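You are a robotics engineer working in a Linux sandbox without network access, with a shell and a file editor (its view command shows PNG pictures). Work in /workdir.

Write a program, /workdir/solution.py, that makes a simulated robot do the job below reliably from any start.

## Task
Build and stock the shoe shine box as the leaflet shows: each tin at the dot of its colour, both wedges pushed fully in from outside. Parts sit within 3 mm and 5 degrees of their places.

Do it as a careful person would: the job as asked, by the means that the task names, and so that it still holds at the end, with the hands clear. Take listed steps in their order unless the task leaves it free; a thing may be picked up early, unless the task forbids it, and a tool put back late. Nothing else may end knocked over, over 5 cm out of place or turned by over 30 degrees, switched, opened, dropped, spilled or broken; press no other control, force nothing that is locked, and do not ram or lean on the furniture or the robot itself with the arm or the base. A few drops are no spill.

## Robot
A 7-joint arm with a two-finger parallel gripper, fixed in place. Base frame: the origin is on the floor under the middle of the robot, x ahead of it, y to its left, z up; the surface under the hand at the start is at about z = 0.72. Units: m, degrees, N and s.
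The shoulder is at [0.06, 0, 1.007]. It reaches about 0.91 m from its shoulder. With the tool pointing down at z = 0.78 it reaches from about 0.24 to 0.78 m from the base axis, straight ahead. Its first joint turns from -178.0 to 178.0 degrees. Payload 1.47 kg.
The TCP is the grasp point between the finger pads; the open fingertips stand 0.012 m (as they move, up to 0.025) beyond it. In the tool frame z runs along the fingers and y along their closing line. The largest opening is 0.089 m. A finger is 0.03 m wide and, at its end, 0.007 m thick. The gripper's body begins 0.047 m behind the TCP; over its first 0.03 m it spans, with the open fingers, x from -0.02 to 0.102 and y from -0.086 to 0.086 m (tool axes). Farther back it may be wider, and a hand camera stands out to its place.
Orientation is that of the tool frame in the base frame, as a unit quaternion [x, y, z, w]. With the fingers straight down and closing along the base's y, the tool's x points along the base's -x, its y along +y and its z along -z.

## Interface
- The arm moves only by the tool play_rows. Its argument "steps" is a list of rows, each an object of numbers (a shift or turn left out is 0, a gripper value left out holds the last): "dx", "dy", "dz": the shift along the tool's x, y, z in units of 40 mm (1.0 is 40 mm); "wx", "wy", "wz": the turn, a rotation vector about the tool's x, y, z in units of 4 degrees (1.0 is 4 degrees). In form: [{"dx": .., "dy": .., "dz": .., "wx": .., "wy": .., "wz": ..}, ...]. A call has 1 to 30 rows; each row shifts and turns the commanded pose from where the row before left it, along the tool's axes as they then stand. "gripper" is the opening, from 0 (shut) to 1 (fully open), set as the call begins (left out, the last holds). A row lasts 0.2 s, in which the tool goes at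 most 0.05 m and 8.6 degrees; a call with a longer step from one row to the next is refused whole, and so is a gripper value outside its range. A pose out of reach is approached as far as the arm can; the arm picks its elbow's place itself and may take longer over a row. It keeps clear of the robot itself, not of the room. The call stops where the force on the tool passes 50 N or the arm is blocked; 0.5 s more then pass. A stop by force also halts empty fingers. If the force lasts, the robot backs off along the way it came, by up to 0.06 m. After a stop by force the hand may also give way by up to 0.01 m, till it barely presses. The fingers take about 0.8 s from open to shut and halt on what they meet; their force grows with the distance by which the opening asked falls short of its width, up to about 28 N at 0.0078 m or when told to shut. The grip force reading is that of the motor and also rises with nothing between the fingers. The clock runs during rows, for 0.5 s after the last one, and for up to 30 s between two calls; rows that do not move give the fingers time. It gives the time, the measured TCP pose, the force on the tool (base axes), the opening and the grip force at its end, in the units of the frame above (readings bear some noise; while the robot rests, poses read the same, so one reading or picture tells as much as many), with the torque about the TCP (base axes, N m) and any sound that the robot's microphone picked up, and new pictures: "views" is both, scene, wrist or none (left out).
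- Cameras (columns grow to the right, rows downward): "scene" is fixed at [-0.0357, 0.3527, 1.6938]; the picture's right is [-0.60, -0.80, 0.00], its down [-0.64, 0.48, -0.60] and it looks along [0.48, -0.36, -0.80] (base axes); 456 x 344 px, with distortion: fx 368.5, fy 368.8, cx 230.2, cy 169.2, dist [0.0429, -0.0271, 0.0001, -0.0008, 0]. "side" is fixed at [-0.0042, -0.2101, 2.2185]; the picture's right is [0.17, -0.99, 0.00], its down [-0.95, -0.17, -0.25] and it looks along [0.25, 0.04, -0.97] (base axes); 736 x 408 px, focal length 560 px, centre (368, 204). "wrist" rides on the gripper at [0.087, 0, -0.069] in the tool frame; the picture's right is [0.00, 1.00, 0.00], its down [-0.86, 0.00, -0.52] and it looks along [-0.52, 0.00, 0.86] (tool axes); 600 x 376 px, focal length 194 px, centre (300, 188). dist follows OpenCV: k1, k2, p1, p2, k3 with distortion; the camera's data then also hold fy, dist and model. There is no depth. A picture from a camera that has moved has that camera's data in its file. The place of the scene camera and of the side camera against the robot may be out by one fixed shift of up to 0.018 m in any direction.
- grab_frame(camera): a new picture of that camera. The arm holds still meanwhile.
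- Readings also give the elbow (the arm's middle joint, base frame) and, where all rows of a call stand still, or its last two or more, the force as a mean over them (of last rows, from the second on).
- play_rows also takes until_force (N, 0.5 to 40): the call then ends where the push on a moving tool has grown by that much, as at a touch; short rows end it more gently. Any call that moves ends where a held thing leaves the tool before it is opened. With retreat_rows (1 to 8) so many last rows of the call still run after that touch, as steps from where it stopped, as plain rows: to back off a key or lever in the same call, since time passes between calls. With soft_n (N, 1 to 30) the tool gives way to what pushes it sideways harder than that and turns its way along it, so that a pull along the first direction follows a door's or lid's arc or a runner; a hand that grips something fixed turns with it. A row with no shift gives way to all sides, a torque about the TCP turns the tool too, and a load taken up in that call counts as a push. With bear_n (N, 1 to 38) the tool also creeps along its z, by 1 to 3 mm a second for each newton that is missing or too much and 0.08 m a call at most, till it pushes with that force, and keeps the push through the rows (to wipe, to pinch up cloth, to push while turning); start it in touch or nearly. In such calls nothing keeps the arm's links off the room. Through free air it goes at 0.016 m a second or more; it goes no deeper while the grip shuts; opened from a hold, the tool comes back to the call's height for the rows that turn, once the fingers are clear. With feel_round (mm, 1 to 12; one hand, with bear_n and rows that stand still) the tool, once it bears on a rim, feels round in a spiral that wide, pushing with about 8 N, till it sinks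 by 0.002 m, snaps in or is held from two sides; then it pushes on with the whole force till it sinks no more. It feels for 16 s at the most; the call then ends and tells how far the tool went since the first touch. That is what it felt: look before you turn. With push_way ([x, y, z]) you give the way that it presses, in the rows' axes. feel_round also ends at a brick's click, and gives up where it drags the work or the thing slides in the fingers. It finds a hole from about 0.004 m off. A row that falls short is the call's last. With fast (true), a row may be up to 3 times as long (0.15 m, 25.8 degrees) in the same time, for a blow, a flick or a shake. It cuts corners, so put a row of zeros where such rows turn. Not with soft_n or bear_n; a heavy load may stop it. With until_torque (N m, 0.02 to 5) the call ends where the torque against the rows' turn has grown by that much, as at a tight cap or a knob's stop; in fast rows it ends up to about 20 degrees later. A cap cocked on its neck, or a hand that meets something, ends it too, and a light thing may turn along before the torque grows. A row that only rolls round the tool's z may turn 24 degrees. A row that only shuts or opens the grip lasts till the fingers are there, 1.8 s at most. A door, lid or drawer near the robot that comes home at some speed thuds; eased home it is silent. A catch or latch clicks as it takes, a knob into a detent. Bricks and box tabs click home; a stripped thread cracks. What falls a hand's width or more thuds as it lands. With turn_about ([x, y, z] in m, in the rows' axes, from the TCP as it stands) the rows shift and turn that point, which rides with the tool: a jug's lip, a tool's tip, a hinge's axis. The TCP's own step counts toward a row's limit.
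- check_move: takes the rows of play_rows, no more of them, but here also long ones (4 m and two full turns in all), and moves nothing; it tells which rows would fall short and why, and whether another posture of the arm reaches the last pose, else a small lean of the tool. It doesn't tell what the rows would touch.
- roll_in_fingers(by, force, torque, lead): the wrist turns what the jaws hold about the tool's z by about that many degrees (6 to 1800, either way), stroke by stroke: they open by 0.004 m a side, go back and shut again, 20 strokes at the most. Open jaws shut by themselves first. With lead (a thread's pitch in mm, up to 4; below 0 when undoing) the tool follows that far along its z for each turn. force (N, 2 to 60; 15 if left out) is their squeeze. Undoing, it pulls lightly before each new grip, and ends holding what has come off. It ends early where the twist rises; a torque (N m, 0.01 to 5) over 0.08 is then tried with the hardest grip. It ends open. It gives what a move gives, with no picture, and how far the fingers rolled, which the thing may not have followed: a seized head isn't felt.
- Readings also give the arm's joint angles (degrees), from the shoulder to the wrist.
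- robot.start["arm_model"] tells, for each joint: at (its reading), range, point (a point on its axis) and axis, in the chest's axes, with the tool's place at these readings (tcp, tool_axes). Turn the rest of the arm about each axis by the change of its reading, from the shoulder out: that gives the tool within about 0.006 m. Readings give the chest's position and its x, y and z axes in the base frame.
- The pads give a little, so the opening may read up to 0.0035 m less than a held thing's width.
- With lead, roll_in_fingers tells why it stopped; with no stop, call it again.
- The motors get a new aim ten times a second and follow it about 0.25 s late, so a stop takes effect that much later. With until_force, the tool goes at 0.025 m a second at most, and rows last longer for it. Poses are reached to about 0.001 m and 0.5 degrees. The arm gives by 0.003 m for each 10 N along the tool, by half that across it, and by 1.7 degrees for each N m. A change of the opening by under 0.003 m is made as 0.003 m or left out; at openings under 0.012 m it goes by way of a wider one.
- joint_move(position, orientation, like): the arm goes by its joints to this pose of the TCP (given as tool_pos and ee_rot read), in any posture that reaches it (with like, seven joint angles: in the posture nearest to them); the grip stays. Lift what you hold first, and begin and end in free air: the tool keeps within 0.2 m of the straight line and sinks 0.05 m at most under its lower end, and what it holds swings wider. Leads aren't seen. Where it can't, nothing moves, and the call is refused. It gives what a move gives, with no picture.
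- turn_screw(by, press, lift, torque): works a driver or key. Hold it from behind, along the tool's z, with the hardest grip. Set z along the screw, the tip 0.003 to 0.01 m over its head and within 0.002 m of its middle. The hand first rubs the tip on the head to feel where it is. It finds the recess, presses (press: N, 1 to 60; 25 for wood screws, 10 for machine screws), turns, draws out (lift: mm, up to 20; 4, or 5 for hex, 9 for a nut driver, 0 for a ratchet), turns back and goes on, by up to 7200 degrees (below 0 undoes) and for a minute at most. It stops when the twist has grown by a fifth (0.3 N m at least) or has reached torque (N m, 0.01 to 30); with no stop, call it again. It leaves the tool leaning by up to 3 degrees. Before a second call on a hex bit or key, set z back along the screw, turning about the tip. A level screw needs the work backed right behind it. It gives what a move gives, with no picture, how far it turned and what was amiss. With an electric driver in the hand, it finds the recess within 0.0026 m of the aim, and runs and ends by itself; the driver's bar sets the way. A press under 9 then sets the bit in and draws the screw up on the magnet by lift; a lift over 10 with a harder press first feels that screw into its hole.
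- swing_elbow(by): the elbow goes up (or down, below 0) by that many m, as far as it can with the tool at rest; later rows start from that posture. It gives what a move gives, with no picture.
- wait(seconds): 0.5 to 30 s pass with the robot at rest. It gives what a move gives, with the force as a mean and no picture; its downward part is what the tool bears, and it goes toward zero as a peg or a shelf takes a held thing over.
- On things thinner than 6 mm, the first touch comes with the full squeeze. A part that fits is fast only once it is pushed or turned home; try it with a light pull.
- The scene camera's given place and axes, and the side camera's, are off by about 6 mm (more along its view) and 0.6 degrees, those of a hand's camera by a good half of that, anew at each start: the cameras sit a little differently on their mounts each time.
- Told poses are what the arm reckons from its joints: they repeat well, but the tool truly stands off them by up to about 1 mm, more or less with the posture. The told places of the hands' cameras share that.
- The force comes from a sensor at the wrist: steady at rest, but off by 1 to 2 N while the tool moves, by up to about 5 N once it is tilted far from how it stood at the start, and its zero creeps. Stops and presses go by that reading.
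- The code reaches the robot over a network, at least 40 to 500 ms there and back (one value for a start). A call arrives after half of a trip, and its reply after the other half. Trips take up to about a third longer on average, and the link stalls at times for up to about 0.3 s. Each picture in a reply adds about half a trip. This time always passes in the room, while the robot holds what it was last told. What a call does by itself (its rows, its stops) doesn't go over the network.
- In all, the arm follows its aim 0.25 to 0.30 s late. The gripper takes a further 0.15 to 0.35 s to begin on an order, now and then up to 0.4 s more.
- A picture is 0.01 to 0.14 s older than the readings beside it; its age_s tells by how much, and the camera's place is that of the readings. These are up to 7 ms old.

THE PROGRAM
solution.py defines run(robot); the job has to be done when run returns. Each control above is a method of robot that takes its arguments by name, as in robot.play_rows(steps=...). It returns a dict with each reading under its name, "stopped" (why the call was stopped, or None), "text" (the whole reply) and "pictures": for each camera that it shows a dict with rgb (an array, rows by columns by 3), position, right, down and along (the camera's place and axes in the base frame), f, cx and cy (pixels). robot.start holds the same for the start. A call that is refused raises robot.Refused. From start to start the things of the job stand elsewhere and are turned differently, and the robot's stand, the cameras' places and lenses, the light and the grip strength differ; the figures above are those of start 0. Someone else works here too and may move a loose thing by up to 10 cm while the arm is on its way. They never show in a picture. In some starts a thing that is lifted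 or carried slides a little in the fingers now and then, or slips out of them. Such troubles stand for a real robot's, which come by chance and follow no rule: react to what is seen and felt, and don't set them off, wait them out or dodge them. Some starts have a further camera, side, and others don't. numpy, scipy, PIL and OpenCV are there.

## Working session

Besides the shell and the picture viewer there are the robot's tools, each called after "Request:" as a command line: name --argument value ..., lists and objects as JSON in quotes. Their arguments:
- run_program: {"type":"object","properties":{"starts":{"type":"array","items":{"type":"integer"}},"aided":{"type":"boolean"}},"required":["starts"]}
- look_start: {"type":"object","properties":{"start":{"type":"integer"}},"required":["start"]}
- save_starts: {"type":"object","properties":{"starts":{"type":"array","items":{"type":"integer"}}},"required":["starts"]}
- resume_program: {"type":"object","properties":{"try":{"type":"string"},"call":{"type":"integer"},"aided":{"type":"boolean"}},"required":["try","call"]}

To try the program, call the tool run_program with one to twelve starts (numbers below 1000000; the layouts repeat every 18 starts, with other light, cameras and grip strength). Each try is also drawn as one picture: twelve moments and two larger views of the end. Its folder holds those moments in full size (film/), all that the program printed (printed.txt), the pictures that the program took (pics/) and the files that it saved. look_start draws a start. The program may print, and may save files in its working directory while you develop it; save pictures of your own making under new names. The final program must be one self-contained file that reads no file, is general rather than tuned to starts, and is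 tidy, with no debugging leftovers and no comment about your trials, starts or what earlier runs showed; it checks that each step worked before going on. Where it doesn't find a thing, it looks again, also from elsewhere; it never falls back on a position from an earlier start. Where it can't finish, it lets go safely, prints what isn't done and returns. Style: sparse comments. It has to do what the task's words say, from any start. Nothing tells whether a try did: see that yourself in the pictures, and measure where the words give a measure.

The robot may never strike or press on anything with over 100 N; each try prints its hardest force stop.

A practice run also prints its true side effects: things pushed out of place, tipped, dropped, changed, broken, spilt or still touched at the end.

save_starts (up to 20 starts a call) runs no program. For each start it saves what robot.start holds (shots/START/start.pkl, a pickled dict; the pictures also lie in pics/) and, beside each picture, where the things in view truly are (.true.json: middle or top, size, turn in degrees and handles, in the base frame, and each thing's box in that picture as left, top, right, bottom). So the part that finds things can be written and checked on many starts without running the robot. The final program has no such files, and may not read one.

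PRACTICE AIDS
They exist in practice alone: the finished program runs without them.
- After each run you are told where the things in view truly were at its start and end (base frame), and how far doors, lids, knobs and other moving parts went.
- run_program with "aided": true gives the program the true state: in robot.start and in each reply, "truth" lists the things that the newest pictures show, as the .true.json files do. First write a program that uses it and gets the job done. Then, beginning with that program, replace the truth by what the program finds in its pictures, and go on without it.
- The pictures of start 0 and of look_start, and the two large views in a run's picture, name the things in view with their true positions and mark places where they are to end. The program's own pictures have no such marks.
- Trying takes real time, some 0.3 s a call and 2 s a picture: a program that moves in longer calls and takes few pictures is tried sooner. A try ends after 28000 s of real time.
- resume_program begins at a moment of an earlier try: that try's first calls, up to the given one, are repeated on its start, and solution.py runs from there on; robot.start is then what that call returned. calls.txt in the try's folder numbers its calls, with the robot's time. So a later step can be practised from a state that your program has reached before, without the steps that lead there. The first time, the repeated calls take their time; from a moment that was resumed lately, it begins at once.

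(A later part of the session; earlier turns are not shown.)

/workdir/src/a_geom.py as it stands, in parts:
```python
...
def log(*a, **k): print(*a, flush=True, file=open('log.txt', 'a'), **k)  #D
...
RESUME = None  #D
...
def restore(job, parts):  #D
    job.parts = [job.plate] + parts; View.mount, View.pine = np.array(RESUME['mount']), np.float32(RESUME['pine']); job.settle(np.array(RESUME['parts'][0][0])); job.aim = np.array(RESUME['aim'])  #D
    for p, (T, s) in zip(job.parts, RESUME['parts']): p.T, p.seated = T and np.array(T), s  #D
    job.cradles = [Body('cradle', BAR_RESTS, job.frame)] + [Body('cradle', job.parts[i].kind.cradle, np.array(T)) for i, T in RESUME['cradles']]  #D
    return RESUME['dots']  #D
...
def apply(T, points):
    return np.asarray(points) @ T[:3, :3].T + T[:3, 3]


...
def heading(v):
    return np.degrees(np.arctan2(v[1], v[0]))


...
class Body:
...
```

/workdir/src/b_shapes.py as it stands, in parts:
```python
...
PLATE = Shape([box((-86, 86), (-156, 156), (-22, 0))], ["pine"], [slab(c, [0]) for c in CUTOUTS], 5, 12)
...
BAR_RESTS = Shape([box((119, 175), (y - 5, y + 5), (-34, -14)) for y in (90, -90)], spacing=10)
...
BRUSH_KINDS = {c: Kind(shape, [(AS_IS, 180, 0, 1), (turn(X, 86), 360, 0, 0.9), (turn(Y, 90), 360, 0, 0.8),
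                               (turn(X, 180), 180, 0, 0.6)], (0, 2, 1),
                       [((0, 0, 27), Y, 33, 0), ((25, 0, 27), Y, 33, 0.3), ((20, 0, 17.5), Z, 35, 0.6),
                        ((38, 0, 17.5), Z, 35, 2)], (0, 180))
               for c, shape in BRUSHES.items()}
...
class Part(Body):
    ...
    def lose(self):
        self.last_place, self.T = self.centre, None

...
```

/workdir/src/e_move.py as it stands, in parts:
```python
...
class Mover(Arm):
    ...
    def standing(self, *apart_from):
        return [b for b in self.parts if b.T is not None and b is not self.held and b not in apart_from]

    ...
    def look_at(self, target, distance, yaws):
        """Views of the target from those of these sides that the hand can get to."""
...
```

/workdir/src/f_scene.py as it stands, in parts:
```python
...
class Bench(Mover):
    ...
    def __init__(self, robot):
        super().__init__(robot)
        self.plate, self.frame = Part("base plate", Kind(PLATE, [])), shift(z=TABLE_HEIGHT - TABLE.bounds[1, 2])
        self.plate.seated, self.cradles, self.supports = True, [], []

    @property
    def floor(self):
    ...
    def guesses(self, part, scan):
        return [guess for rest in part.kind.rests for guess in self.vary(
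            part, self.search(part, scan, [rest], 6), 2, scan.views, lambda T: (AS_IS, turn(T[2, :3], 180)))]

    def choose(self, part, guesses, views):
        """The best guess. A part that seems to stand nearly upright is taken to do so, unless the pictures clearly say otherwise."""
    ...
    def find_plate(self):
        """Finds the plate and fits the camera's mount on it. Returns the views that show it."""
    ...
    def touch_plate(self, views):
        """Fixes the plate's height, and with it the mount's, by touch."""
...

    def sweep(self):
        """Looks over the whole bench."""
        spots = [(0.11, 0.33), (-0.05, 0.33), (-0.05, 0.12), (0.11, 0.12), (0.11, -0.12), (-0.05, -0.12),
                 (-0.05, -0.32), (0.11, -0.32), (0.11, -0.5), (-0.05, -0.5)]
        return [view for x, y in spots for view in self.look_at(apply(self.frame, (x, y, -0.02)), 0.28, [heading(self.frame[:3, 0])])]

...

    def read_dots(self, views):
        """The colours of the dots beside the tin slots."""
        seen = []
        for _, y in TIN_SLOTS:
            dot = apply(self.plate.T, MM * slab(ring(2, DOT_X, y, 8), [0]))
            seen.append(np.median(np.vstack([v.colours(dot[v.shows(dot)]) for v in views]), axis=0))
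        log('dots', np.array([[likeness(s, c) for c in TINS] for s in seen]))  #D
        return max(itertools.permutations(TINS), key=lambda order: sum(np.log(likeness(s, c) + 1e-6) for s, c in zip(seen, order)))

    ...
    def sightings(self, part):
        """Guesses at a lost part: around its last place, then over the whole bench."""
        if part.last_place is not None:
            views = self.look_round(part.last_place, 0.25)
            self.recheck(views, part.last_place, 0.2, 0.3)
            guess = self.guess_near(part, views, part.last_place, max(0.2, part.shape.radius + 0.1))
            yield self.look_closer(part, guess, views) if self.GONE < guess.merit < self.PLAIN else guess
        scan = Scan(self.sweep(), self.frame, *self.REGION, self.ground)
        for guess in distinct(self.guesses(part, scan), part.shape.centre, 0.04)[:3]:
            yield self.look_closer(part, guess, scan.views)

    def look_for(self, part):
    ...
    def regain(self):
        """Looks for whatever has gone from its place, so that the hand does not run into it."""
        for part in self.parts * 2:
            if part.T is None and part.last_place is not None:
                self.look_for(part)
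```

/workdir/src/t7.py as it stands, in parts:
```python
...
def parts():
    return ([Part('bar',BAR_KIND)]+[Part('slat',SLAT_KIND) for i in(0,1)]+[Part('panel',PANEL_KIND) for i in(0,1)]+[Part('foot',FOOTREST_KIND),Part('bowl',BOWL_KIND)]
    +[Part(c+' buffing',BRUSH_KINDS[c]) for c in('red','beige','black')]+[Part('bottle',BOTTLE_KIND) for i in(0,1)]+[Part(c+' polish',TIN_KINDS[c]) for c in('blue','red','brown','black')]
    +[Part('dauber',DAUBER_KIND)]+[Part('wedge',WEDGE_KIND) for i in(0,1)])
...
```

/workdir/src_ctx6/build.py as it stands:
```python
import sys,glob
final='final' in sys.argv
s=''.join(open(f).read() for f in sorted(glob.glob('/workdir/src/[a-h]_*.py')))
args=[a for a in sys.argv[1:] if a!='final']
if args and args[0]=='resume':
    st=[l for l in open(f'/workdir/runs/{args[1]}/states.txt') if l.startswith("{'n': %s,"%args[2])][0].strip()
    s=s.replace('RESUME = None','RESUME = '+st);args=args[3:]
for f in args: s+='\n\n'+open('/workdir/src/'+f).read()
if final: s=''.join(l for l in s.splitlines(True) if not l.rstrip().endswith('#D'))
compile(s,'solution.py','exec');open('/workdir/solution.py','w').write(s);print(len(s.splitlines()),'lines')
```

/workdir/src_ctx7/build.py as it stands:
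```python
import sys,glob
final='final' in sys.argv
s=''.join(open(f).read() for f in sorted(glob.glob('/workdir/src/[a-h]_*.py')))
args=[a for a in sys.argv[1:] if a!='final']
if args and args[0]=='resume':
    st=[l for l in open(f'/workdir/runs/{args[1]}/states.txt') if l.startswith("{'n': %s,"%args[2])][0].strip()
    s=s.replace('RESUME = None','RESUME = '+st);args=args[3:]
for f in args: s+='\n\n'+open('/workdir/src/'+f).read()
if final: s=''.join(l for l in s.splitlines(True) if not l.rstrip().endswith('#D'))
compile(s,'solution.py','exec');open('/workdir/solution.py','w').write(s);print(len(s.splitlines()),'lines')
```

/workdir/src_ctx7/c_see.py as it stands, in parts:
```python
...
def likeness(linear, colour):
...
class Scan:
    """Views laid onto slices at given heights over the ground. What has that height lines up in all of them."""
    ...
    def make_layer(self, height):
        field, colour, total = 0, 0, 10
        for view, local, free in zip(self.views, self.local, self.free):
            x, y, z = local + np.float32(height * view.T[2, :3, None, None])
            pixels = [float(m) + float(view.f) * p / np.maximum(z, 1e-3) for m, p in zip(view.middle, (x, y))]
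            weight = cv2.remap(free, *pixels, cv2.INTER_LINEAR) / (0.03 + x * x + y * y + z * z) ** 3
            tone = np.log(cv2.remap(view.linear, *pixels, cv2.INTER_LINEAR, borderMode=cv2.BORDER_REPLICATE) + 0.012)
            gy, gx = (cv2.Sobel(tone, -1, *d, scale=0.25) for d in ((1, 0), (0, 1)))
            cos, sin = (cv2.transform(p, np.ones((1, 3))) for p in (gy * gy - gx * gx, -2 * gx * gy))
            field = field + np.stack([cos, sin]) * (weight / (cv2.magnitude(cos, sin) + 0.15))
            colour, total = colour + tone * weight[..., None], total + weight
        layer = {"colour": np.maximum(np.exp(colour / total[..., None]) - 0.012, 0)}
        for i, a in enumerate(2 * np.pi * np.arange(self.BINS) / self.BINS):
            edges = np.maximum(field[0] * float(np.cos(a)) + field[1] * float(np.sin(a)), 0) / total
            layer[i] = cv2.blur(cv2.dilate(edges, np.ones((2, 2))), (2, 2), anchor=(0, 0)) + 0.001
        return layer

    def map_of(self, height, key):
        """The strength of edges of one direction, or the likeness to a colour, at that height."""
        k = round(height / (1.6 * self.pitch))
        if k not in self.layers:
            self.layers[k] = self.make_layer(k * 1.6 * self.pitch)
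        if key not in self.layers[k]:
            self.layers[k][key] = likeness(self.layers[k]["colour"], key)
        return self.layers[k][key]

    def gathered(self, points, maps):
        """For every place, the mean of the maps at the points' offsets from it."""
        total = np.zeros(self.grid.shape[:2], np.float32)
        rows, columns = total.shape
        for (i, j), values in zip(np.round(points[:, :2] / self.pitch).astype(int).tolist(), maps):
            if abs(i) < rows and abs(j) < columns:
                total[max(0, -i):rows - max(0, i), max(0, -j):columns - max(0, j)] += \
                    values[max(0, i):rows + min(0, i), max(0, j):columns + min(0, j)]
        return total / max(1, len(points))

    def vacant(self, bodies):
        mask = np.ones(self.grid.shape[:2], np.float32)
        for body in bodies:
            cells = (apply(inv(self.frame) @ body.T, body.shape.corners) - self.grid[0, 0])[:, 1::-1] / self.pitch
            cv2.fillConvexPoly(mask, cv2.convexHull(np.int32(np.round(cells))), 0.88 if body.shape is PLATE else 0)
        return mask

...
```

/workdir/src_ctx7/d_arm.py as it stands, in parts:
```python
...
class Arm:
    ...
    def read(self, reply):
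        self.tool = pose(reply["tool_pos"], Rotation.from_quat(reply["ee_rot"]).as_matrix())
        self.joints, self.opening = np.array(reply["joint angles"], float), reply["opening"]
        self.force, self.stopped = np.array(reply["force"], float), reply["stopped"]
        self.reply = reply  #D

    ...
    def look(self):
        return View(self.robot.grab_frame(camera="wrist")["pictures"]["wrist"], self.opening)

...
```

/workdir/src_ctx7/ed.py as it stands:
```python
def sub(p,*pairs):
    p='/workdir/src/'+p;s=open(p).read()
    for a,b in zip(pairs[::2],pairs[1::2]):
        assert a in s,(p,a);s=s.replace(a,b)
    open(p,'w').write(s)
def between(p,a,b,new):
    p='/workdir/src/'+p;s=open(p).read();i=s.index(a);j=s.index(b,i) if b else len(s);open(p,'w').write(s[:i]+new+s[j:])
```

View /workdir/v/m.png

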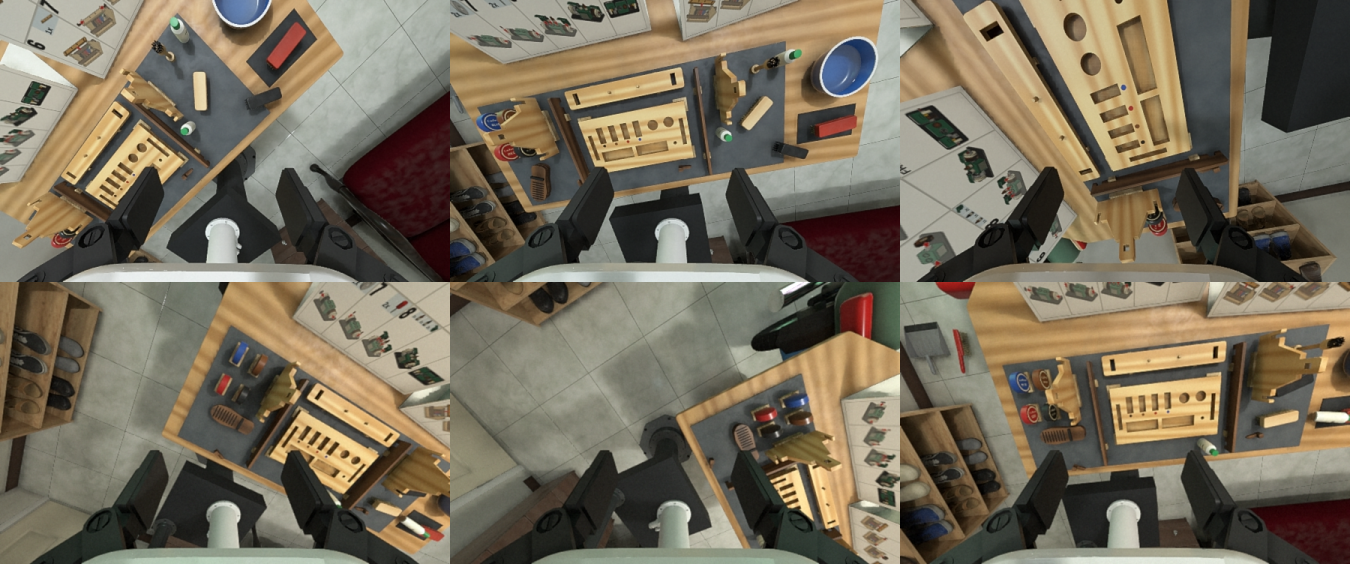

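```bash
cd /workdir && python - <<'E'
exec(open('/workdir/src/ed.py').read())
sub('c_see.py','''layer = {"colour": np.maximum(np.exp(colour / total[..., None]) - 0.012, 0)}''','''layer = {"colour": np.float16(np.maximum(np.exp(colour / total[..., None]) - 0.012, 0))}''',
'''layer[i] = cv2.blur(cv2.dilate(edges, np.ones((2, 2))), (2, 2), anchor=(0, 0)) + 0.001''','''layer[i] = np.uint8(1 + 254 * cv2.blur(cv2.dilate(edges, np.ones((2, 2))), (2, 2), anchor=(0, 0)))''',
'''self.layers[k][key] = likeness(self.layers[k]["colour"], key)''','''self.layers[k][key] = np.uint8(255 * likeness(np.float32(self.layers[k]["colour"]), key))''',
'''"""The strength of edges of one direction, or the likeness to a colour, at that height."""''','''"""The strength of edges of one direction, or the likeness to a colour, at that height; 255 is full."""''',
'''        total = np.zeros(self.grid.shape[:2], np.float32)
''','''        total = np.zeros(self.grid.shape[:2], np.uint16)
''','return total / max(1, len(points))','return np.float32(total) / (255 * max(1, len(points)))',
'mask = np.ones(self.grid.shape[:2], np.float32)','mask = np.full(self.grid.shape[:2], 255, np.uint8)','0.88 if body.shape is PLATE else 0','224 if body.shape is PLATE else 0')
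E
export OMP_NUM_THREADS=1 OPENBLAS_NUM_THREADS=1; (python src/t20.py 0 1 2 5 7 9 10 > /tmp/a.txt 2>&1 & python src/t20.py 11 12 13 14 15 16 17 > /tmp/b.txt 2>&1; wait); cat /tmp/a.txt /tmp/b.txt
```

```text
0 31 s ['end panel 0.54 d1 a0', 'bowl 0.65', 'red brush 0.55', 'dauber 0.47 d3 a0']
1 32 s ['bowl 0.81', 'red brush 0.48']
2 32 s ['bowl 0.86', 'red brush 0.54']
5 31 s ['bowl 0.87', 'red brush 0.56']
7 32 s ['bowl 0.79', 'red brush 0.67']
9 33 s ['bowl 0.87', 'red brush 0.50']
10 32 s ['bowl 0.78', 'red brush 0.58', 'dauber 0.50 d1 a0']
rss MB 265
11 31 s ['bowl 0.82', 'red brush 0.62', 'dauber 0.55 d1 a0']
12 32 s ['bowl 0.85', 'red brush 0.66']
13 33 s ['bowl 0.78', 'red brush 0.56']
14 32 s ['bowl 0.85', 'red brush 0.52']
15 30 s ['bowl 0.80', 'red brush 0.60']
16 30 s ['bowl 0.82', 'red brush 0.52']
17 32 s ['bowl 0.79', 'red brush 0.62']
rss MB 265
```

```bash
cd /workdir && python - <<'E'
exec(open('/workdir/src/ed.py').read())
between('f_scene.py','    def sweep(self):','    def read_dots(','''    def sweep(self, views=()):
        """Looks over the whole bench, each time from another side."""
        spots = [(0.11, 0.33), (-0.05, 0.33), (-0.05, 0.12), (0.11, 0.12), (0.11, -0.12), (-0.05, -0.12),
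                 (-0.05, -0.32), (0.11, -0.32), (0.11, -0.5), (-0.05, -0.5)]
        yaw, views = heading(self.frame[:3, 0]) + next(self.sides), list(views)
        for x, y in spots:
            views += self.look_at(apply(self.frame, (x, y, -0.02)), 0.28, [yaw])
        return Scan(views or [self.look()], self.frame, *self.REGION, self.ground)

    def identify(self, parts, scan):
        for part in parts:
            part.merit, part.T = self.choose(part, self.guesses(part, scan), scan.views)
            if part.T is not None and part.merit < self.LIKELY:
                part.lose()

    def survey(self, parts):
        """Finds the plate and these parts. Returns the colours of the dots."""
        if RESUME: return restore(self, parts)  #D
        views = self.find_plate()
        self.touch_plate(views)
        dots = self.read_dots(views)
        self.parts, self.cradles = [self.plate] + parts, [Body("cradle", BAR_RESTS, self.frame)]
        self.identify(parts, self.sweep(views))
        log('found', np.array([p.merit for p in parts]), dots)  #D
        for part in parts:
            if part.T is not None and (part.merit < self.SURE or (part.kind in BRUSH_KINDS.values() and not part.upright)):
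                part.lose()
                self.look_for(part)
        self.regain()
        self.cradles += [Body("cradle", p.kind.cradle, p.T) for p in self.standing() if p.kind.cradle and p.upright]
        return dots

''')
sub('f_scene.py','scan = Scan(self.sweep(), self.frame, *self.REGION, self.ground)','scan = self.sweep()',
'''self.plate.seated, self.cradles, self.supports = True, [], []
''','''self.plate.seated, self.cradles, self.supports = True, [], []
        self.sides = itertools.cycle((0, 50, -50))
''')
E
python src/build.py; grep -E "^found" runs/018*/log.txt | cut -c1-140; grep -h -E "sought|time" runs/018_start{93,95,96,99,104}/log.txt
```

```text
1833 lines
runs/018_start100/log.txt:found [0.39 0.67 0.56 0.47 0.42 0.57 0.63 0.4  0.31 0.52 0.78 0.74 0.65 0.53 0.7  0.69 0.54 0.78 0.45] ('brown', '
runs/018_start104/log.txt:found [0.63 0.76 0.59 0.59 0.47 0.76 0.69 0.48 0.64 0.66 0.6  0.52 0.63 0.51 0.67 0.59 0.48 0.81 0.72] ('black', '
runs/018_start93/log.txt:found [0.83 0.8  0.72 0.71 0.59 0.89 0.72 0.55 0.62 0.76 0.75 0.79 0.65 0.61 0.72 0.66 0.53 0.81 0.8 ] ('black', 'b
runs/018_start95/log.txt:found [0.66 0.72 0.64 0.58 0.5  0.75 0.73 0.56 0.65 0.69 0.86 0.56 0.61 0.47 0.66 0.52 0.51 0.71 0.7 ] ('black', 'b
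runs/018_start96/log.txt:found [0.73 0.76 0.74 0.64 0.6  0.82 0.77 0.63 0.76 0.73 0.84 0.77 0.6  0.58 0.67 0.6  0.55 0.7  0.67] ('black', 'b
runs/018_start99/log.txt:found [0.71 0.81 0.72 0.66 0.62 0.91 0.79 0.51 0.7  0.73 0.85 0.78 0.63 0.62 0.7  0.65 0.54 0.76 0.62] ('black', 'b
sought end panel 0.58 (80.4 -231.7 -23.3 -0.0 0.1 -0.2)
sought footrest 0.89 (-125.9 386.7 -21.8 -0.0 0.0 -106.6)
time 1041.0 cpu 272
sought red tin 0.78 (37.1 395.4 6.9 -0.0 0.0 -0.1)
time 1103.0 cpu 171
time 1092.5 cpu 158
sought wedge 0.75 (30.1 -256.7 -18.7 -63.5 -75.7 80.3)
time 1212.3 cpu 181
sought end panel 0.76 (92.2 -259.3 -22.0 0.1 0.1 0.1)
sought red brush 0.63 (-64.8 -579.9 -19.8 6.7 -5.0 94.3)
sought dauber 0.67 (133.2 -359.0 -22.0 0.0 0.0 179.8)
sought footrest 0.93 (-97.9 273.5 -21.4 -0.0 0.0 148.4)
time 1215.6 cpu 292
```

Request:
run_program --starts '[100,94,98,101,102,105,106,107]'

```text
start 100: the program ran to its end; ended at 1378 s after 662 calls; force stops 0; side effects: none; picture: runs/019_start100/film.png
truly, at the start (base frame, m): pine end panel middle [0.307, 0.576, 0.807], turned -45.0 degrees; dark side slat middle [0.29, 0.474, 0.748], turned 45.0 degrees; dark wedge middle [0.219, 0.347, 0.739], turned -113.0 degrees; black buffing brush middle [0.663, -0.06, 0.746], turned -131.0 degrees; white cream bottle middle [0.728, 0.146, 0.768], turned -137.0 degrees; pine end panel middle [0.675, 0.209, 0.807], turned -45.0 degrees; dark side slat middle [0.573, 0.191, 0.748], turned 45.0 degrees; dark wedge middle [0.577, 0.091, 0.739], turned -72.0 degrees; beige buffing brush middle [0.88, 0.089, 0.736], turned -130.0 degrees; white cream bottle middle [0.591, -0.01, 0.768], turned -16.0 degrees; black polish tin middle [0.219, 0.594, 0.757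], turned -123.0 degrees; brown polish tin middle [0.283, 0.658, 0.757], turned -123.0 degrees; red polish tin middle [0.177, 0.636, 0.757], turned -123.0 degrees; blue polish tin middle [0.24, 0.7, 0.757], turned -123.0 degrees; round polish dauber middle [0.774, 0.166, 0.777], turned -45.0 degrees; pine top bar middle [0.532, 0.433, 0.748], turned -45.0 degrees
truly, at the end (base frame, m): pine end panel middle [0.33, 0.427, 0.815], turned -45.0 degrees; dark side slat middle [0.377, 0.279, 0.792], turned -45.0 degrees; dark wedge middle [0.33, 0.426, 0.878], turned 135.0 degrees; black buffing brush middle [0.353, 0.357, 0.754], turned -45.0 degrees; white cream bottle middle [0.493, 0.316, 0.776], turned -125.0 degrees; pine end panel middle [0.526, 0.232, 0.815], turned -45.0 degrees; dark side slat middle [0.479, 0.38, 0.792], turned -45.0 degrees; dark wedge middle [0.525, 0.232, 0.878], turned -45.0 degrees; beige buffing brush middle [0.429, 0.28, 0.754], turned 135.0 degrees; white cream bottle middle [0.526, 0.282, 0.776], turned -29.0 degrees; black polish tin middle [0.378, 0.426, 0.765], turned -133.0 degrees; brown polish tin middle [0.404, 0.4, 0.765], turned 45.0 degrees; red polish tin middle [0.429, 0.373, 0.765], turned -133.0 degrees; blue polish tin middle [0.457, 0.348, 0.765], turned -135.0 degrees; round polish dauber middle [0.483, 0.231, 0.785], turned -90.0 degrees; pine top bar middle [0.427, 0.329, 0.867], turned -45.0 degrees
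Trying again: no grip gets the beige brush to its place.
Trying again: the beige brush is not where it was.
The box is built and stocked.

start 94: the program ran to its end; ended at 839 s after 505 calls; force stops 0; side effects: none; picture: runs/019_start94/film.png
truly, at the start (base frame, m): pine end panel middle [0.272, 0.612, 0.807], turned -45.0 degrees; dark side slat middle [0.254, 0.509, 0.748], turned 45.0 degrees; dark wedge middle [0.112, 0.516, 0.739], turned 64.0 degrees; black buffing brush middle [0.564, 0.015, 0.746], turned -112.0 degrees; white cream bottle middle [0.646, 0.122, 0.768], turned -37.0 degrees; pine end panel middle [0.64, 0.244, 0.807], turned -45.0 degrees; dark side slat middle [0.537, 0.226, 0.748], turned 45.0 degrees; dark wedge middle [0.563, 0.163, 0.739], turned 111.0 degrees; beige buffing brush middle [0.729, 0.077, 0.746], turned 174.0 degrees; white cream bottle middle [0.693, 0.232, 0.768], turned -46.0 degrees; black polish tin middle [0.184, 0.629, 0.757], turned -129.0 degrees; brown polish tin middle [0.247, 0.693, 0.757], turned -129.0 degrees; red polish tin middle [0.141, 0.672, 0.757], turned -129.0 degrees; blue polish tin middle [0.205, 0.735, 0.757], turned -129.0 degrees; round polish dauber middle [0.739, 0.202, 0.777], turned -45.0 degrees; pine top bar middle [0.496, 0.468, 0.748], turned -45.0 degrees
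truly, at the end (base frame, m): pine end panel middle [0.295, 0.462, 0.815], turned -45.0 degrees; dark side slat middle [0.342, 0.314, 0.792], turned 135.0 degrees; dark wedge middle [0.296, 0.462, 0.878], turned 135.0 degrees; black buffing brush middle [0.318, 0.392, 0.754], turned -45.0 degrees; white cream bottle middle [0.491, 0.318, 0.776], turned -70.0 degrees; pine end panel middle [0.49, 0.267, 0.815], turned -45.0 degrees; dark side slat middle [0.443, 0.416, 0.792], turned 135.0 degrees; dark wedge middle [0.49, 0.269, 0.878], turned -44.0 degrees; beige buffing brush middle [0.395, 0.316, 0.754], turned 135.0 degrees; white cream bottle middle [0.457, 0.351, 0.776], turned 75.0 degrees; black polish tin middle [0.343, 0.462, 0.765], turned -134.0 degrees; brown polish tin middle [0.369, 0.436, 0.765], turned 45.0 degrees; red polish tin middle [0.395, 0.41, 0.765], turned -134.0 degrees; blue polish tin middle [0.421, 0.384, 0.765], turned -135.0 degrees; round polish dauber middle [0.449, 0.266, 0.785], turned 30.0 degrees; pine top bar middle [0.393, 0.365, 0.867], turned -45.0 degrees
The box is built and stocked.

start 98: the program ran to its end; ended at 1256 s after 749 calls; force stops 0; side effects: none; picture: runs/019_start98/film.png
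truly, at the start (base frame, m): pine end panel middle [0.307, 0.506, 0.807], turned -45.0 degrees; dark side slat middle [0.29, 0.403, 0.748], turned 45.0 degrees; dark wedge middle [0.136, 0.308, 0.739], turned 39.0 degrees; black buffing brush middle [0.608, -0.078, 0.746], turned -49.0 degrees; white cream bottle middle [0.574, 0.021, 0.768], turned -38.0 degrees; pine end panel middle [0.675, 0.138, 0.807], turned -45.0 degrees; dark side slat middle [0.573, 0.12, 0.748], turned 45.0 degrees; dark wedge middle [0.46, 0.067, 0.739], turned -30.0 degrees; beige buffing brush middle [0.709, -0.066, 0.746], turned -32.0 degrees; white cream bottle middle [0.805, 0.054, 0.768], turned -121.0 degrees; black polish tin middle [0.219, 0.523, 0.757], turned -128.0 degrees; brown polish tin middle [0.283, 0.587, 0.757], turned -128.0 degrees; red polish tin middle [0.177, 0.566, 0.757], turned -128.0 degrees; blue polish tin middle [0.24, 0.629, 0.757], turned -128.0 degrees; round polish dauber middle [0.774, 0.096, 0.777], turned -45.0 degrees; pine top bar middle [0.532, 0.362, 0.748], turned -45.0 degrees
truly, at the end (base frame, m): pine end panel middle [0.331, 0.356, 0.815], turned -45.0 degrees; dark side slat middle [0.479, 0.309, 0.792], turned -45.0 degrees; dark wedge middle [0.332, 0.356, 0.878], turned 135.0 degrees; black buffing brush middle [0.353, 0.286, 0.754], turned -45.0 degrees; white cream bottle middle [0.493, 0.245, 0.776], turned -9.0 degrees; pine end panel middle [0.526, 0.161, 0.815], turned -45.0 degrees; dark side slat middle [0.377, 0.208, 0.792], turned -45.0 degrees; dark wedge middle [0.525, 0.162, 0.878], turned -45.0 degrees; beige buffing brush middle [0.429, 0.209, 0.754], turned -45.0 degrees; white cream bottle middle [0.525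, 0.212, 0.776], turned -137.0 degrees; black polish tin middle [0.378, 0.356, 0.765], turned -134.0 degrees; brown polish tin middle [0.405, 0.33, 0.765], turned -134.0 degrees; red polish tin middle [0.431, 0.303, 0.765], turned -134.0 degrees; blue polish tin middle [0.456, 0.277, 0.765], turned -134.0 degrees; round polish dauber middle [0.484, 0.16, 0.785], turned -104.0 degrees; pine top bar middle [0.429, 0.259, 0.867], turned -45.0 degrees
Trying again: the end panel does not go in.
Trying again: the top bar slipped out of the fingers.
The box is built and stocked.

start 101: the program ran to its end; ended at 1412 s after 692 calls; force stops 0; side effects: none; picture: runs/019_start101/film.png
truly, at the start (base frame, m): pine end panel middle [0.525, 0.14, 0.807], turned -90.0 degrees; dark side slat middle [0.44, 0.08, 0.748], turned 0.0 degrees; dark wedge middle [0.255, 0.158, 0.733], turned 177.0 degrees; black buffing brush middle [0.462, -0.605, 0.736], turned 3.0 degrees; white cream bottle middle [0.557, -0.556, 0.768], turned -142.0 degrees; pine end panel middle [0.525, -0.38, 0.807], turned -90.0 degrees; dark side slat middle [0.44, -0.32, 0.748], turned 0.0 degrees; dark wedge middle [0.399, -0.39, 0.739], turned -57.0 degrees; beige buffing brush middle [0.373, -0.488, 0.746], turned -172.0 degrees; white cream bottle middle [0.549, -0.427, 0.768], turned -41.0 degrees; black polish tin middle [0.475, 0.215, 0.757], turned -173.0 degrees; brown polish tin middle [0.565, 0.215, 0.757], turned -173.0 degrees; red polish tin middle [0.475, 0.275, 0.757], turned -173.0 degrees; blue polish tin middle [0.565, 0.275, 0.757], turned -173.0 degrees; round polish dauber middle [0.565, -0.48, 0.777], turned -90.0 degrees; pine top bar middle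 [0.582, -0.12, 0.748], turned -90.0 degrees
truly, at the end (base frame, m): pine end panel middle [0.435, 0.018, 0.815], turned -90.0 degrees; dark side slat middle [0.507, -0.121, 0.792], turned -90.0 degrees; dark wedge middle [0.435, -0.257, 0.878], turned -90.0 degrees; black buffing brush middle [0.401, -0.047, 0.754], turned 90.0 degrees; white cream bottle middle [0.471, -0.222, 0.776], turned 170.0 degrees; pine end panel middle [0.435, -0.258, 0.815], turned -90.0 degrees; dark side slat middle [0.363, -0.12, 0.792], turned 90.0 degrees; dark wedge middle [0.435, 0.018, 0.878], turned 90.0 degrees; beige buffing brush middle [0.401, -0.156, 0.754], turned 90.0 degrees; white cream bottle middle [0.472, -0.175, 0.776], turned 48.0 degrees; black polish tin middle [0.468, -0.016, 0.765], turned -178.0 degrees; brown polish tin middle [0.469, -0.053, 0.765], turned -178.0 degrees; red polish tin middle [0.468, -0.09, 0.765], turned -178.0 degrees; blue polish tin middle [0.469, -0.127, 0.765], turned -178.0 degrees; round polish dauber middle [0.405, -0.229, 0.785], turned -178.0 degrees; pine top bar middle [0.435, -0.12, 0.867], turned -90.0 degrees
The box is built and stocked.

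start 102: the program ran to its end; ended at 1084 s after 561 calls; force stops 0; side effects: none; picture: runs/019_start102/film.png
truly, at the start (base frame, m): pine end panel middle [0.343, 0.612, 0.807], turned -45.0 degrees; dark side slat middle [0.325, 0.509, 0.748], turned 45.0 degrees; dark wedge middle [0.131, 0.468, 0.739], turned -152.0 degrees; black buffing brush middle [0.749, 0.133, 0.746], turned 140.0 degrees; white cream bottle middle [0.772, -0.02, 0.737], turned 64.0 degrees; pine end panel middle [0.711, 0.244, 0.807], turned -45.0 degrees; dark side slat middle [0.608, 0.227, 0.748], turned 45.0 degrees; dark wedge middle [0.592, 0.093, 0.739], turned 73.0 degrees; beige buffing brush middle [0.439, 0.206, 0.746], turned 148.0 degrees; white cream bottle middle [0.847, 0.053, 0.735], turned 24.0 degrees; black polish tin middle [0.254, 0.629, 0.757], turned -115.0 degrees; brown polish tin middle [0.318, 0.693, 0.757], turned -115.0 degrees; red polish tin middle [0.212, 0.672, 0.757], turned -115.0 degrees; blue polish tin middle [0.275, 0.736, 0.757], turned -115.0 degrees; round polish dauber middle [0.81, 0.202, 0.777], turned -45.0 degrees; pine top bar middle [0.567, 0.468, 0.748], turned -45.0 degrees
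truly, at the end (base frame, m): pine end panel middle [0.366, 0.462, 0.815], turned -45.0 degrees; dark side slat middle [0.412, 0.314, 0.792], turned -45.0 degrees; dark wedge middle [0.367, 0.462, 0.878], turned 135.0 degrees; black buffing brush middle [0.388, 0.392, 0.754], turned -45.0 degrees; white cream bottle middle [0.561, 0.318, 0.776], turned -135.0 degrees; pine end panel middle [0.561, 0.267, 0.815], turned -45.0 degrees; dark side slat middle [0.514, 0.416, 0.792], turned -45.0 degrees; dark wedge middle [0.561, 0.268, 0.878], turned -45.0 degrees; beige buffing brush middle [0.465, 0.316, 0.754], turned 135.0 degrees; white cream bottle middle [0.528, 0.352, 0.776], turned -130.0 degrees; black polish tin middle [0.413, 0.462, 0.765], turned -134.0 degrees; brown polish tin middle [0.44, 0.436, 0.765], turned -135.0 degrees; red polish tin middle [0.466, 0.41, 0.765], turned -134.0 degrees; blue polish tin middle [0.492, 0.383, 0.765], turned -135.0 degrees; round polish dauber middle [0.519, 0.267, 0.785], turned -75.0 degrees; pine top bar middle [0.464, 0.365, 0.867], turned -45.0 degrees
The box is built and stocked.

start 105: the program ran to its end; ended at 1312 s after 780 calls; force stops 0; side effects: none; picture: runs/019_start105/film.png
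truly, at the start (base frame, m): pine end panel middle [0.343, 0.541, 0.807], turned -45.0 degrees; dark side slat middle [0.325, 0.439, 0.748], turned 45.0 degrees; dark wedge middle [0.144, 0.424, 0.739], turned -60.0 degrees; black buffing brush middle [0.643, -0.042, 0.746], turned -49.0 degrees; white cream bottle middle [0.775, -0.089, 0.737], turned -117.0 degrees; pine end panel middle [0.711, 0.174, 0.807], turned -45.0 degrees; dark side slat middle [0.608, 0.156, 0.748], turned 45.0 degrees; dark wedge middle [0.602, 0.033, 0.739], turned 71.0 degrees; beige buffing brush middle [0.79, 0.017, 0.746], turned -149.0 degrees; white cream bottle middle [0.853, 0.113, 0.768], turned -25.0 degrees; black polish tin middle [0.254, 0.559, 0.757], turned -126.0 degrees; brown polish tin middle [0.318, 0.622, 0.757], turned -126.0 degrees; red polish tin middle [0.212, 0.601, 0.757], turned -126.0 degrees; blue polish tin middle [0.276, 0.665, 0.757], turned -126.0 degrees; round polish dauber middle [0.81, 0.131, 0.777], turned -45.0 degrees; pine top bar middle [0.584, 0.436, 0.744], turned 154.0 degrees
truly, at the end (base frame, m): pine end panel middle [0.366, 0.391, 0.815], turned -45.0 degrees; dark side slat middle [0.413, 0.243, 0.792], turned -45.0 degrees; dark wedge middle [0.367, 0.391, 0.878], turned 135.0 degrees; black buffing brush middle [0.389, 0.322, 0.754], turned -45.0 degrees; white cream bottle middle [0.561, 0.248, 0.776], turned 75.0 degrees; pine end panel middle [0.561, 0.196, 0.815], turned -45.0 degrees; dark side slat middle [0.514, 0.345, 0.792], turned -45.0 degrees; dark wedge middle [0.561, 0.197, 0.878], turned -45.0 degrees; beige buffing brush middle [0.465, 0.245, 0.754], turned -45.0 degrees; white cream bottle middle [0.527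, 0.281, 0.776], turned 139.0 degrees; black polish tin middle [0.413, 0.391, 0.765], turned -134.0 degrees; brown polish tin middle [0.439, 0.365, 0.765], turned 45.0 degrees; red polish tin middle [0.465, 0.339, 0.765], turned -134.0 degrees; blue polish tin middle [0.491, 0.312, 0.765], turned -135.0 degrees; round polish dauber middle [0.519, 0.195, 0.785], turned 21.0 degrees; pine top bar middle [0.464, 0.294, 0.867], turned -45.0 degrees
Trying again: the slat slipped out of the fingers.
Trying again: the top bar does not go in.
The box is built and stocked.

start 106: the program ran to its end; ended at 1905 s after 872 calls; force stops 0; side effects: none; picture: runs/019_start106/film.png
truly, at the start (base frame, m): pine end panel middle [0.475, 0.34, 0.807], turned -90.0 degrees; dark side slat middle [0.39, 0.28, 0.748], turned 0.0 degrees; dark wedge middle [0.24, 0.219, 0.739], turned 161.0 degrees; black buffing brush middle [0.259, -0.41, 0.739], turned 170.0 degrees; white cream bottle middle [0.404, -0.41, 0.735], turned 150.0 degrees; pine end panel middle [0.475, -0.18, 0.807], turned -90.0 degrees; dark side slat middle [0.39, -0.12, 0.748], turned 0.0 degrees; dark wedge middle [0.477, -0.222, 0.739], turned 133.0 degrees; beige buffing brush middle [0.279, -0.273, 0.746], turned 105.0 degrees; white cream bottle middle [0.537, -0.42, 0.734], turned 179.0 degrees; black polish tin middle [0.425, 0.415, 0.757], turned -161.0 degrees; brown polish tin middle [0.515, 0.415, 0.757], turned -161.0 degrees; red polish tin middle [0.425, 0.475, 0.757], turned -161.0 degrees; blue polish tin middle [0.515, 0.475, 0.757], turned -161.0 degrees; round polish dauber middle [0.515, -0.28, 0.777], turned -90.0 degrees; pine top bar middle [0.521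, 0.09, 0.748], turned 86.0 degrees
truly, at the end (base frame, m): pine end panel middle [0.385, 0.218, 0.815], turned -90.0 degrees; dark side slat middle [0.458, 0.08, 0.792], turned 90.0 degrees; dark wedge middle [0.385, 0.217, 0.878], turned 90.0 degrees; black buffing brush middle [0.352, 0.153, 0.754], turned -90.0 degrees; white cream bottle middle [0.421, 0.026, 0.776], turned -16.0 degrees; pine end panel middle [0.386, -0.058, 0.815], turned -90.0 degrees; dark side slat middle [0.313, 0.08, 0.792], turned -90.0 degrees; dark wedge middle [0.386, -0.057, 0.878], turned -90.0 degrees; beige buffing brush middle [0.352, 0.045, 0.754], turned -90.0 degrees; white cream bottle middle [0.422, -0.021, 0.776], turned 0.0 degrees; black polish tin middle [0.418, 0.184, 0.765], turned -178.0 degrees; brown polish tin middle [0.418, 0.147, 0.765], turned -178.0 degrees; red polish tin middle [0.419, 0.111, 0.765], turned -178.0 degrees; blue polish tin middle [0.419, 0.074, 0.765], turned -178.0 degrees; round polish dauber middle [0.355, -0.028, 0.785], turned -41.0 degrees; pine top bar middle [0.385, 0.08, 0.867], turned 90.0 degrees
Trying again: something near the black brush has moved.
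Trying again: the black brush is not where it was.
Trying again: the black brush is not where it was.
Trying again: the beige brush is not where it was.
The box is built and stocked.

start 107: the program ran to its end; ended at 845 s after 532 calls; force stops 0; side effects: none; picture: runs/019_start107/film.png
truly, at the start (base frame, m): pine end panel middle [0.237, 0.647, 0.807], turned -45.0 degrees; dark side slat middle [0.219, 0.545, 0.748], turned 45.0 degrees; dark wedge middle [0.044, 0.524, 0.739], turned 116.0 degrees; black buffing brush middle [0.774, 0.191, 0.746], turned 133.0 degrees; white cream bottle middle [0.634, 0.015, 0.759], turned 70.0 degrees; pine end panel middle [0.604, 0.28, 0.807], turned -45.0 degrees; dark side slat middle [0.502, 0.262, 0.748], turned 45.0 degrees; dark wedge middle [0.508, 0.175, 0.739], turned 156.0 degrees; beige buffing brush middle [0.648, 0.086, 0.746], turned 123.0 degrees; white cream bottle middle [0.515, 0.108, 0.768], turned 127.0 degrees; black polish tin middle [0.148, 0.665, 0.757], turned -125.0 degrees; brown polish tin middle [0.212, 0.728, 0.757], turned -125.0 degrees; red polish tin middle [0.106, 0.707, 0.757], turned -125.0 degrees; blue polish tin middle [0.169, 0.771, 0.757], turned -125.0 degrees; round polish dauber middle [0.703, 0.237, 0.777], turned -45.0 degrees; pine top bar middle [0.461, 0.504, 0.748], turned -45.0 degrees
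truly, at the end (base frame, m): pine end panel middle [0.26, 0.497, 0.815], turned -45.0 degrees; dark side slat middle [0.408, 0.451, 0.792], turned 135.0 degrees; dark wedge middle [0.261, 0.497, 0.878], turned 135.0 degrees; black buffing brush middle [0.282, 0.428, 0.754], turned 135.0 degrees; white cream bottle middle [0.455, 0.353, 0.776], turned 56.0 degrees; pine end panel middle [0.455, 0.303, 0.815], turned -45.0 degrees; dark side slat middle [0.307, 0.349, 0.792], turned 135.0 degrees; dark wedge middle [0.455, 0.304, 0.878], turned -45.0 degrees; beige buffing brush middle [0.358, 0.352, 0.754], turned -45.0 degrees; white cream bottle middle [0.422, 0.386, 0.776], turned 154.0 degrees; black polish tin middle [0.308, 0.497, 0.765], turned -134.0 degrees; brown polish tin middle [0.333, 0.47, 0.765], turned 45.0 degrees; red polish tin middle [0.36, 0.444, 0.765], turned -135.0 degrees; blue polish tin middle [0.386, 0.418, 0.765], turned -135.0 degrees; round polish dauber middle [0.413, 0.301, 0.785], turned -120.0 degrees; pine top bar middle [0.358, 0.4, 0.867], turned -45.0 degrees
The box is built and stocked.
```

```bash
cd /workdir; n=$(grep -n "TROUBLE the end panel" runs/019_start98/log.txt | head -1 | cut -d: -f1); sed -n "$((n-56)),$((n+18))p" runs/019_start98/log.txt | cut -c1-150 | awk '/peck/{c++; if(c>5 && c%4) next} {print}'; echo ======; n=$(grep -n "TROUBLE the top bar" runs/019_start105/log.txt | head -1 | cut -d: -f1); sed -n "$((n-56)),$((n+22))p" runs/019_start105/log.txt | cut -c1-150| awk '/peck/{c++; if(c>5 && c%4) next} {print}'
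```

```text
  review black brush 1 0.85 (0.4 0.0 0.1 0.0 0.0 -0.0) 0.9 (0.5 0.2 0.0 0.2 0.4 0.0)
  review beige brush 1 0.85 (0.3 -0.3 -0.2 0.0 0.0 0.0) 0.86 (0.4 -0.2 -0.5 0.2 0.2 0.2)
  review bottle 1 0.94 (0.4 -0.3 -0.1 -0.2 0.1 -0.0) 0.95 (0.3 -0.8 -0.3 -0.7 0.2 0.1)
  review bottle 1 0.86 (-0.1 0.5 -0.2 -0.1 -0.0 -0.0) 0.86 (0.1 1.0 -0.4 0.3 -0.3 -0.2)
  review dauber 1 0.61 (-0.1 0.4 -0.1 -0.1 0.0 0.0) 0.74 (-0.7 -0.1 -0.3 -0.8 1.0 -0.0)
state 282 476.9
plan end panel [0, 1] 2.07 effort 0 2
take end panel grip (-0.0 0.0 153.9 180.0 -0.0 0.0) tilt 0 t 476.9
  confirm 0.86 (-0.3 0.4 0.0 0.0 0.0 -0.1)
  confirm 0.87 (0.1 -0.6 -0.1 -0.2 0.0 0.2)
  gauge [0.66 0.57 0.69 0.66 0.63] (0.0 -0.1 -0.1 0.0 0.5 -0.1) 
  anchor 0.85 (-0.2 0.1 -0.0 -0.0 0.0 -0.0)
  gauge [0.67 0.58 0.58 0.65 0.57] (-0.1 0.0 0.0 0.0 0.5 -0.0) 
  anchor 0.86 (0.1 -0.1 0.1 -0.0 -0.0 0.0)
  peck [-0.25  0.62 12.4 ] 
  peck [ 0.05  0.22 12.2 ]  push [ 2.35  2.52 10.7 ]
  peck [ 1.15  2.42 10.6 ]  push [4.55 6.02 8.6 ]
  peck [4.85 4.82 8.6 ]  push [4.95 4.92 8.2 ]
  peck [6.05 6.92 8.  ]  push [5.65 6.92 8.  ]
  peck [4.05 5.52 8.4 ]  push [3.75 5.92 8.4 ]
  peck [3.45 2.02 8.6 ]  push [3.85 3.12 8.5 ]
  peck [1.65 4.12 8.6 ]  push [1.45 4.02 8.7 ]
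  peck [ 3.05  0.52 16.7 ] 
  gauge [0.65 0.66 0.55 0.59 0.66] (1.1 0.1 0.0 -0.0 -0.8 0.0) 
  anchor 0.85 (0.1 0.4 -0.0 -0.0 -0.0 -0.0)
  peck [1.58 1.38 8.98]  push [1.78 1.48 8.98]
  peck [1.78 3.28 8.88]  push [1.88 3.58 8.88]
  peck [ 1.48  0.48 21.38] 
  peck [ 0.38  2.88 21.38] 
  peck [ 2.38  1.08 21.48] 
TROUBLE the end panel does not go in 764.0 445 None [ 0.   0.7 -1. ]
  gauge [0.22 0.2  0.2  0.3  0.24] (-0.0 -0.1 0.0 0.0 0.0 -0.0) 
  put down (0.6 0.5 21.1 0.3 0.0 -0.0)
  lies 0.63 (-12.1 0.1 0.6 0.2 5.2 -0.0)
state 455 778.9
state 455 778.9
plan end panel [0, 1] 2.1 effort 0 2
take end panel grip (-0.0 0.0 153.9 180.0 -0.0 0.0) tilt 5 t 778.9
  confirm 0.74 (-4.7 -0.1 -0.4 -0.2 0.6 -0.0)
  confirm 0.76 (-0.1 0.0 0.0 0.0 -0.4 -0.1)
  gauge [0.55 0.62 0.69 0.57 0.59] (0.5 0.0 6.1 0.0 0.2 -0.0) SLID
  anchor 0.87 (0.3 -0.0 -0.0 -0.0 0.0 -0.0)
  gauge [0.7  0.63 0.62 0.61 0.72] (0.3 0.0 -0.1 0.0 0.2 -0.0) 
  anchor 0.86 (-0.3 -0.2 -0.1 0.0 0.0 -0.0)
  review end panel 1 0.59 (1.7 0.1 0.0 0.0 -0.3 0.1) 0.71 (2.0 0.1 5.1 -0.0 -0.4 0.2)
  review end panel 3 0.33 (1.7 0.3 0.5 0.1 -0.6 0.0) 0.42 (-0.4 0.4 8.8 0.2 1.6 0.1)
state 482 818.8
plan end panel [0, 1] 2.15 effort 0 2
======
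  peck [ 0.64 -0.07 -7.93] free
  review slat 1 0.86 (0.0 -0.3 0.1 0.1 -0.0 -0.2) 0.88 (-0.5 -0.2 3.6 0.2 1.3 -0.2)
state 477 800.3
  review slat 1 0.73 (-0.0 -0.6 -0.0 0.0 0.0 -0.0) 0.74 (0.1 -0.5 0.3 0.4 0.4 -0.1)
  review slat 1 0.7 (0.2 -0.2 -0.3 0.4 -0.1 -0.2) 0.68 (0.3 0.4 -0.6 1.2 -0.3 -0.3)
state 480 803.4
plan top bar [0, 1] 4.02 effort 0 2
take top bar grip (4.6 0.0 24.0 178.5 0.0 -23.5) tilt 11 t 803.4
  confirm 0.89 (0.4 -0.2 -0.1 0.1 0.1 0.0)
  confirm 0.9 (0.1 0.1 -0.3 0.0 0.0 0.0)
  gauge [0.95 0.86 0.32 0.11 0.09] (-0.3 -0.2 0.2 0.1 -0.0 0.2) 
  anchor 0.0 (0.0 0.0 0.0 -0.0 -0.0 -0.0)
  gauge [0.97 0.8  0.35 0.1  0.09] (-0.1 -0.0 0.1 -0.0 -0.0 0.0) 
  anchor 0.0 (0.0 0.0 0.0 -0.0 -0.0 -0.0)
  peck [-0.2  -0.   19.28]  push [ 1.1  -0.8  17.68]
  peck [ 0.6  -1.   17.48]  push [ 1.   -1.3  17.08]
  peck [ 1.2  -0.2  17.98]  push [ 1.2  -0.2  17.68]
  peck [ 0.2  -0.8  18.18]  push [ 0.2  -0.7  17.58]
  peck [ 1.1  -2.7  16.88]  push [ 1.6  -3.   16.88]
  peck [ 2.8  -1.5  17.28]  push [ 2.7  -1.6  17.18]
  peck [ 4.8  -6.6  16.88]  push [ 4.9  -6.6  16.88]
  peck [ 4.4  -2.8  16.88]  push [ 4.7  -3.3  16.88]
  gauge [0.9  0.68 0.65 0.19 0.2 ] (2.1 -0.0 -0.1 -0.0 -7.1 0.0) 
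  anchor 0.0 (0.0 0.0 0.0 -0.0 -0.0 -0.0)
  peck [ 6.37 -4.83 35.11] 
  peck [ 5.77 -7.13 35.11] 
  peck [ 6.27 -3.63 35.21] 
  peck [ 6.17 -7.43 35.11] 
  peck [ 4.87 -2.93 35.21] 
TROUBLE the top bar does not go in 1092.5 637 None [-1.1 -1.3 -2.2]
  gauge [0.88 0.82 0.32 0.09 0.1 ] (0.2 0.1 -0.1 -0.0 -0.1 -0.0) 
  put down (-0.4 -0.4 -0.4 -0.1 0.1 -0.1)
  lies 0.9 (0.0 -1.1 -0.1 0.2 -0.1 -0.1)
state 649 1112.6
state 649 1112.6
plan top bar [0, 1] 4.18 effort 0 2
take top bar grip (-1.2 0.0 25.6 178.5 0.0 -23.5) tilt 11 t 1112.6
  confirm 0.89 (0.2 0.0 -0.0 0.0 0.1 0.0)
  confirm 0.9 (-0.2 -0.0 -0.2 -0.1 -0.0 -0.0)
  gauge [0.95 0.92 0.29 0.09 0.08] (-0.2 -0.2 -0.0 0.0 -0.2 0.0) 
  anchor 0.0 (0.0 0.0 0.0 -0.0 -0.0 -0.0)
  gauge [0.96 0.92 0.31 0.09 0.08] (-0.1 -0.0 0.1 -0.0 0.0 0.0) 
  anchor 0.0 (0.0 0.0 0.0 -0.0 -0.0 -0.0)
  review top bar 1 0.94 (-0.3 -1.1 -0.4 -0.0 -0.2 -0.0) 0.94 (-0.3 -1.1 -0.4 -0.1 -0.2 -0.0)
state 674 1149.5
state 674 1149.5
plan wedge [0, 1] 4.88 effort 0 2
take wedge grip (-26.0 0.0 32.0 180.0 -0.0 0.0) tilt 0 t 1149.5
  confirm 0.84 (-0.3 0.3 -0.0 -0.1 -0.1 -0.8)
  confirm 0.83 (-0.2 -0.1 -0.0 -0.1 -0.0 -0.8)
  gauge [0.72 0.42 0.34 0.23 0.28] (-0.2 -0.1 -0.0 -0.0 0.0 0.0) 
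```

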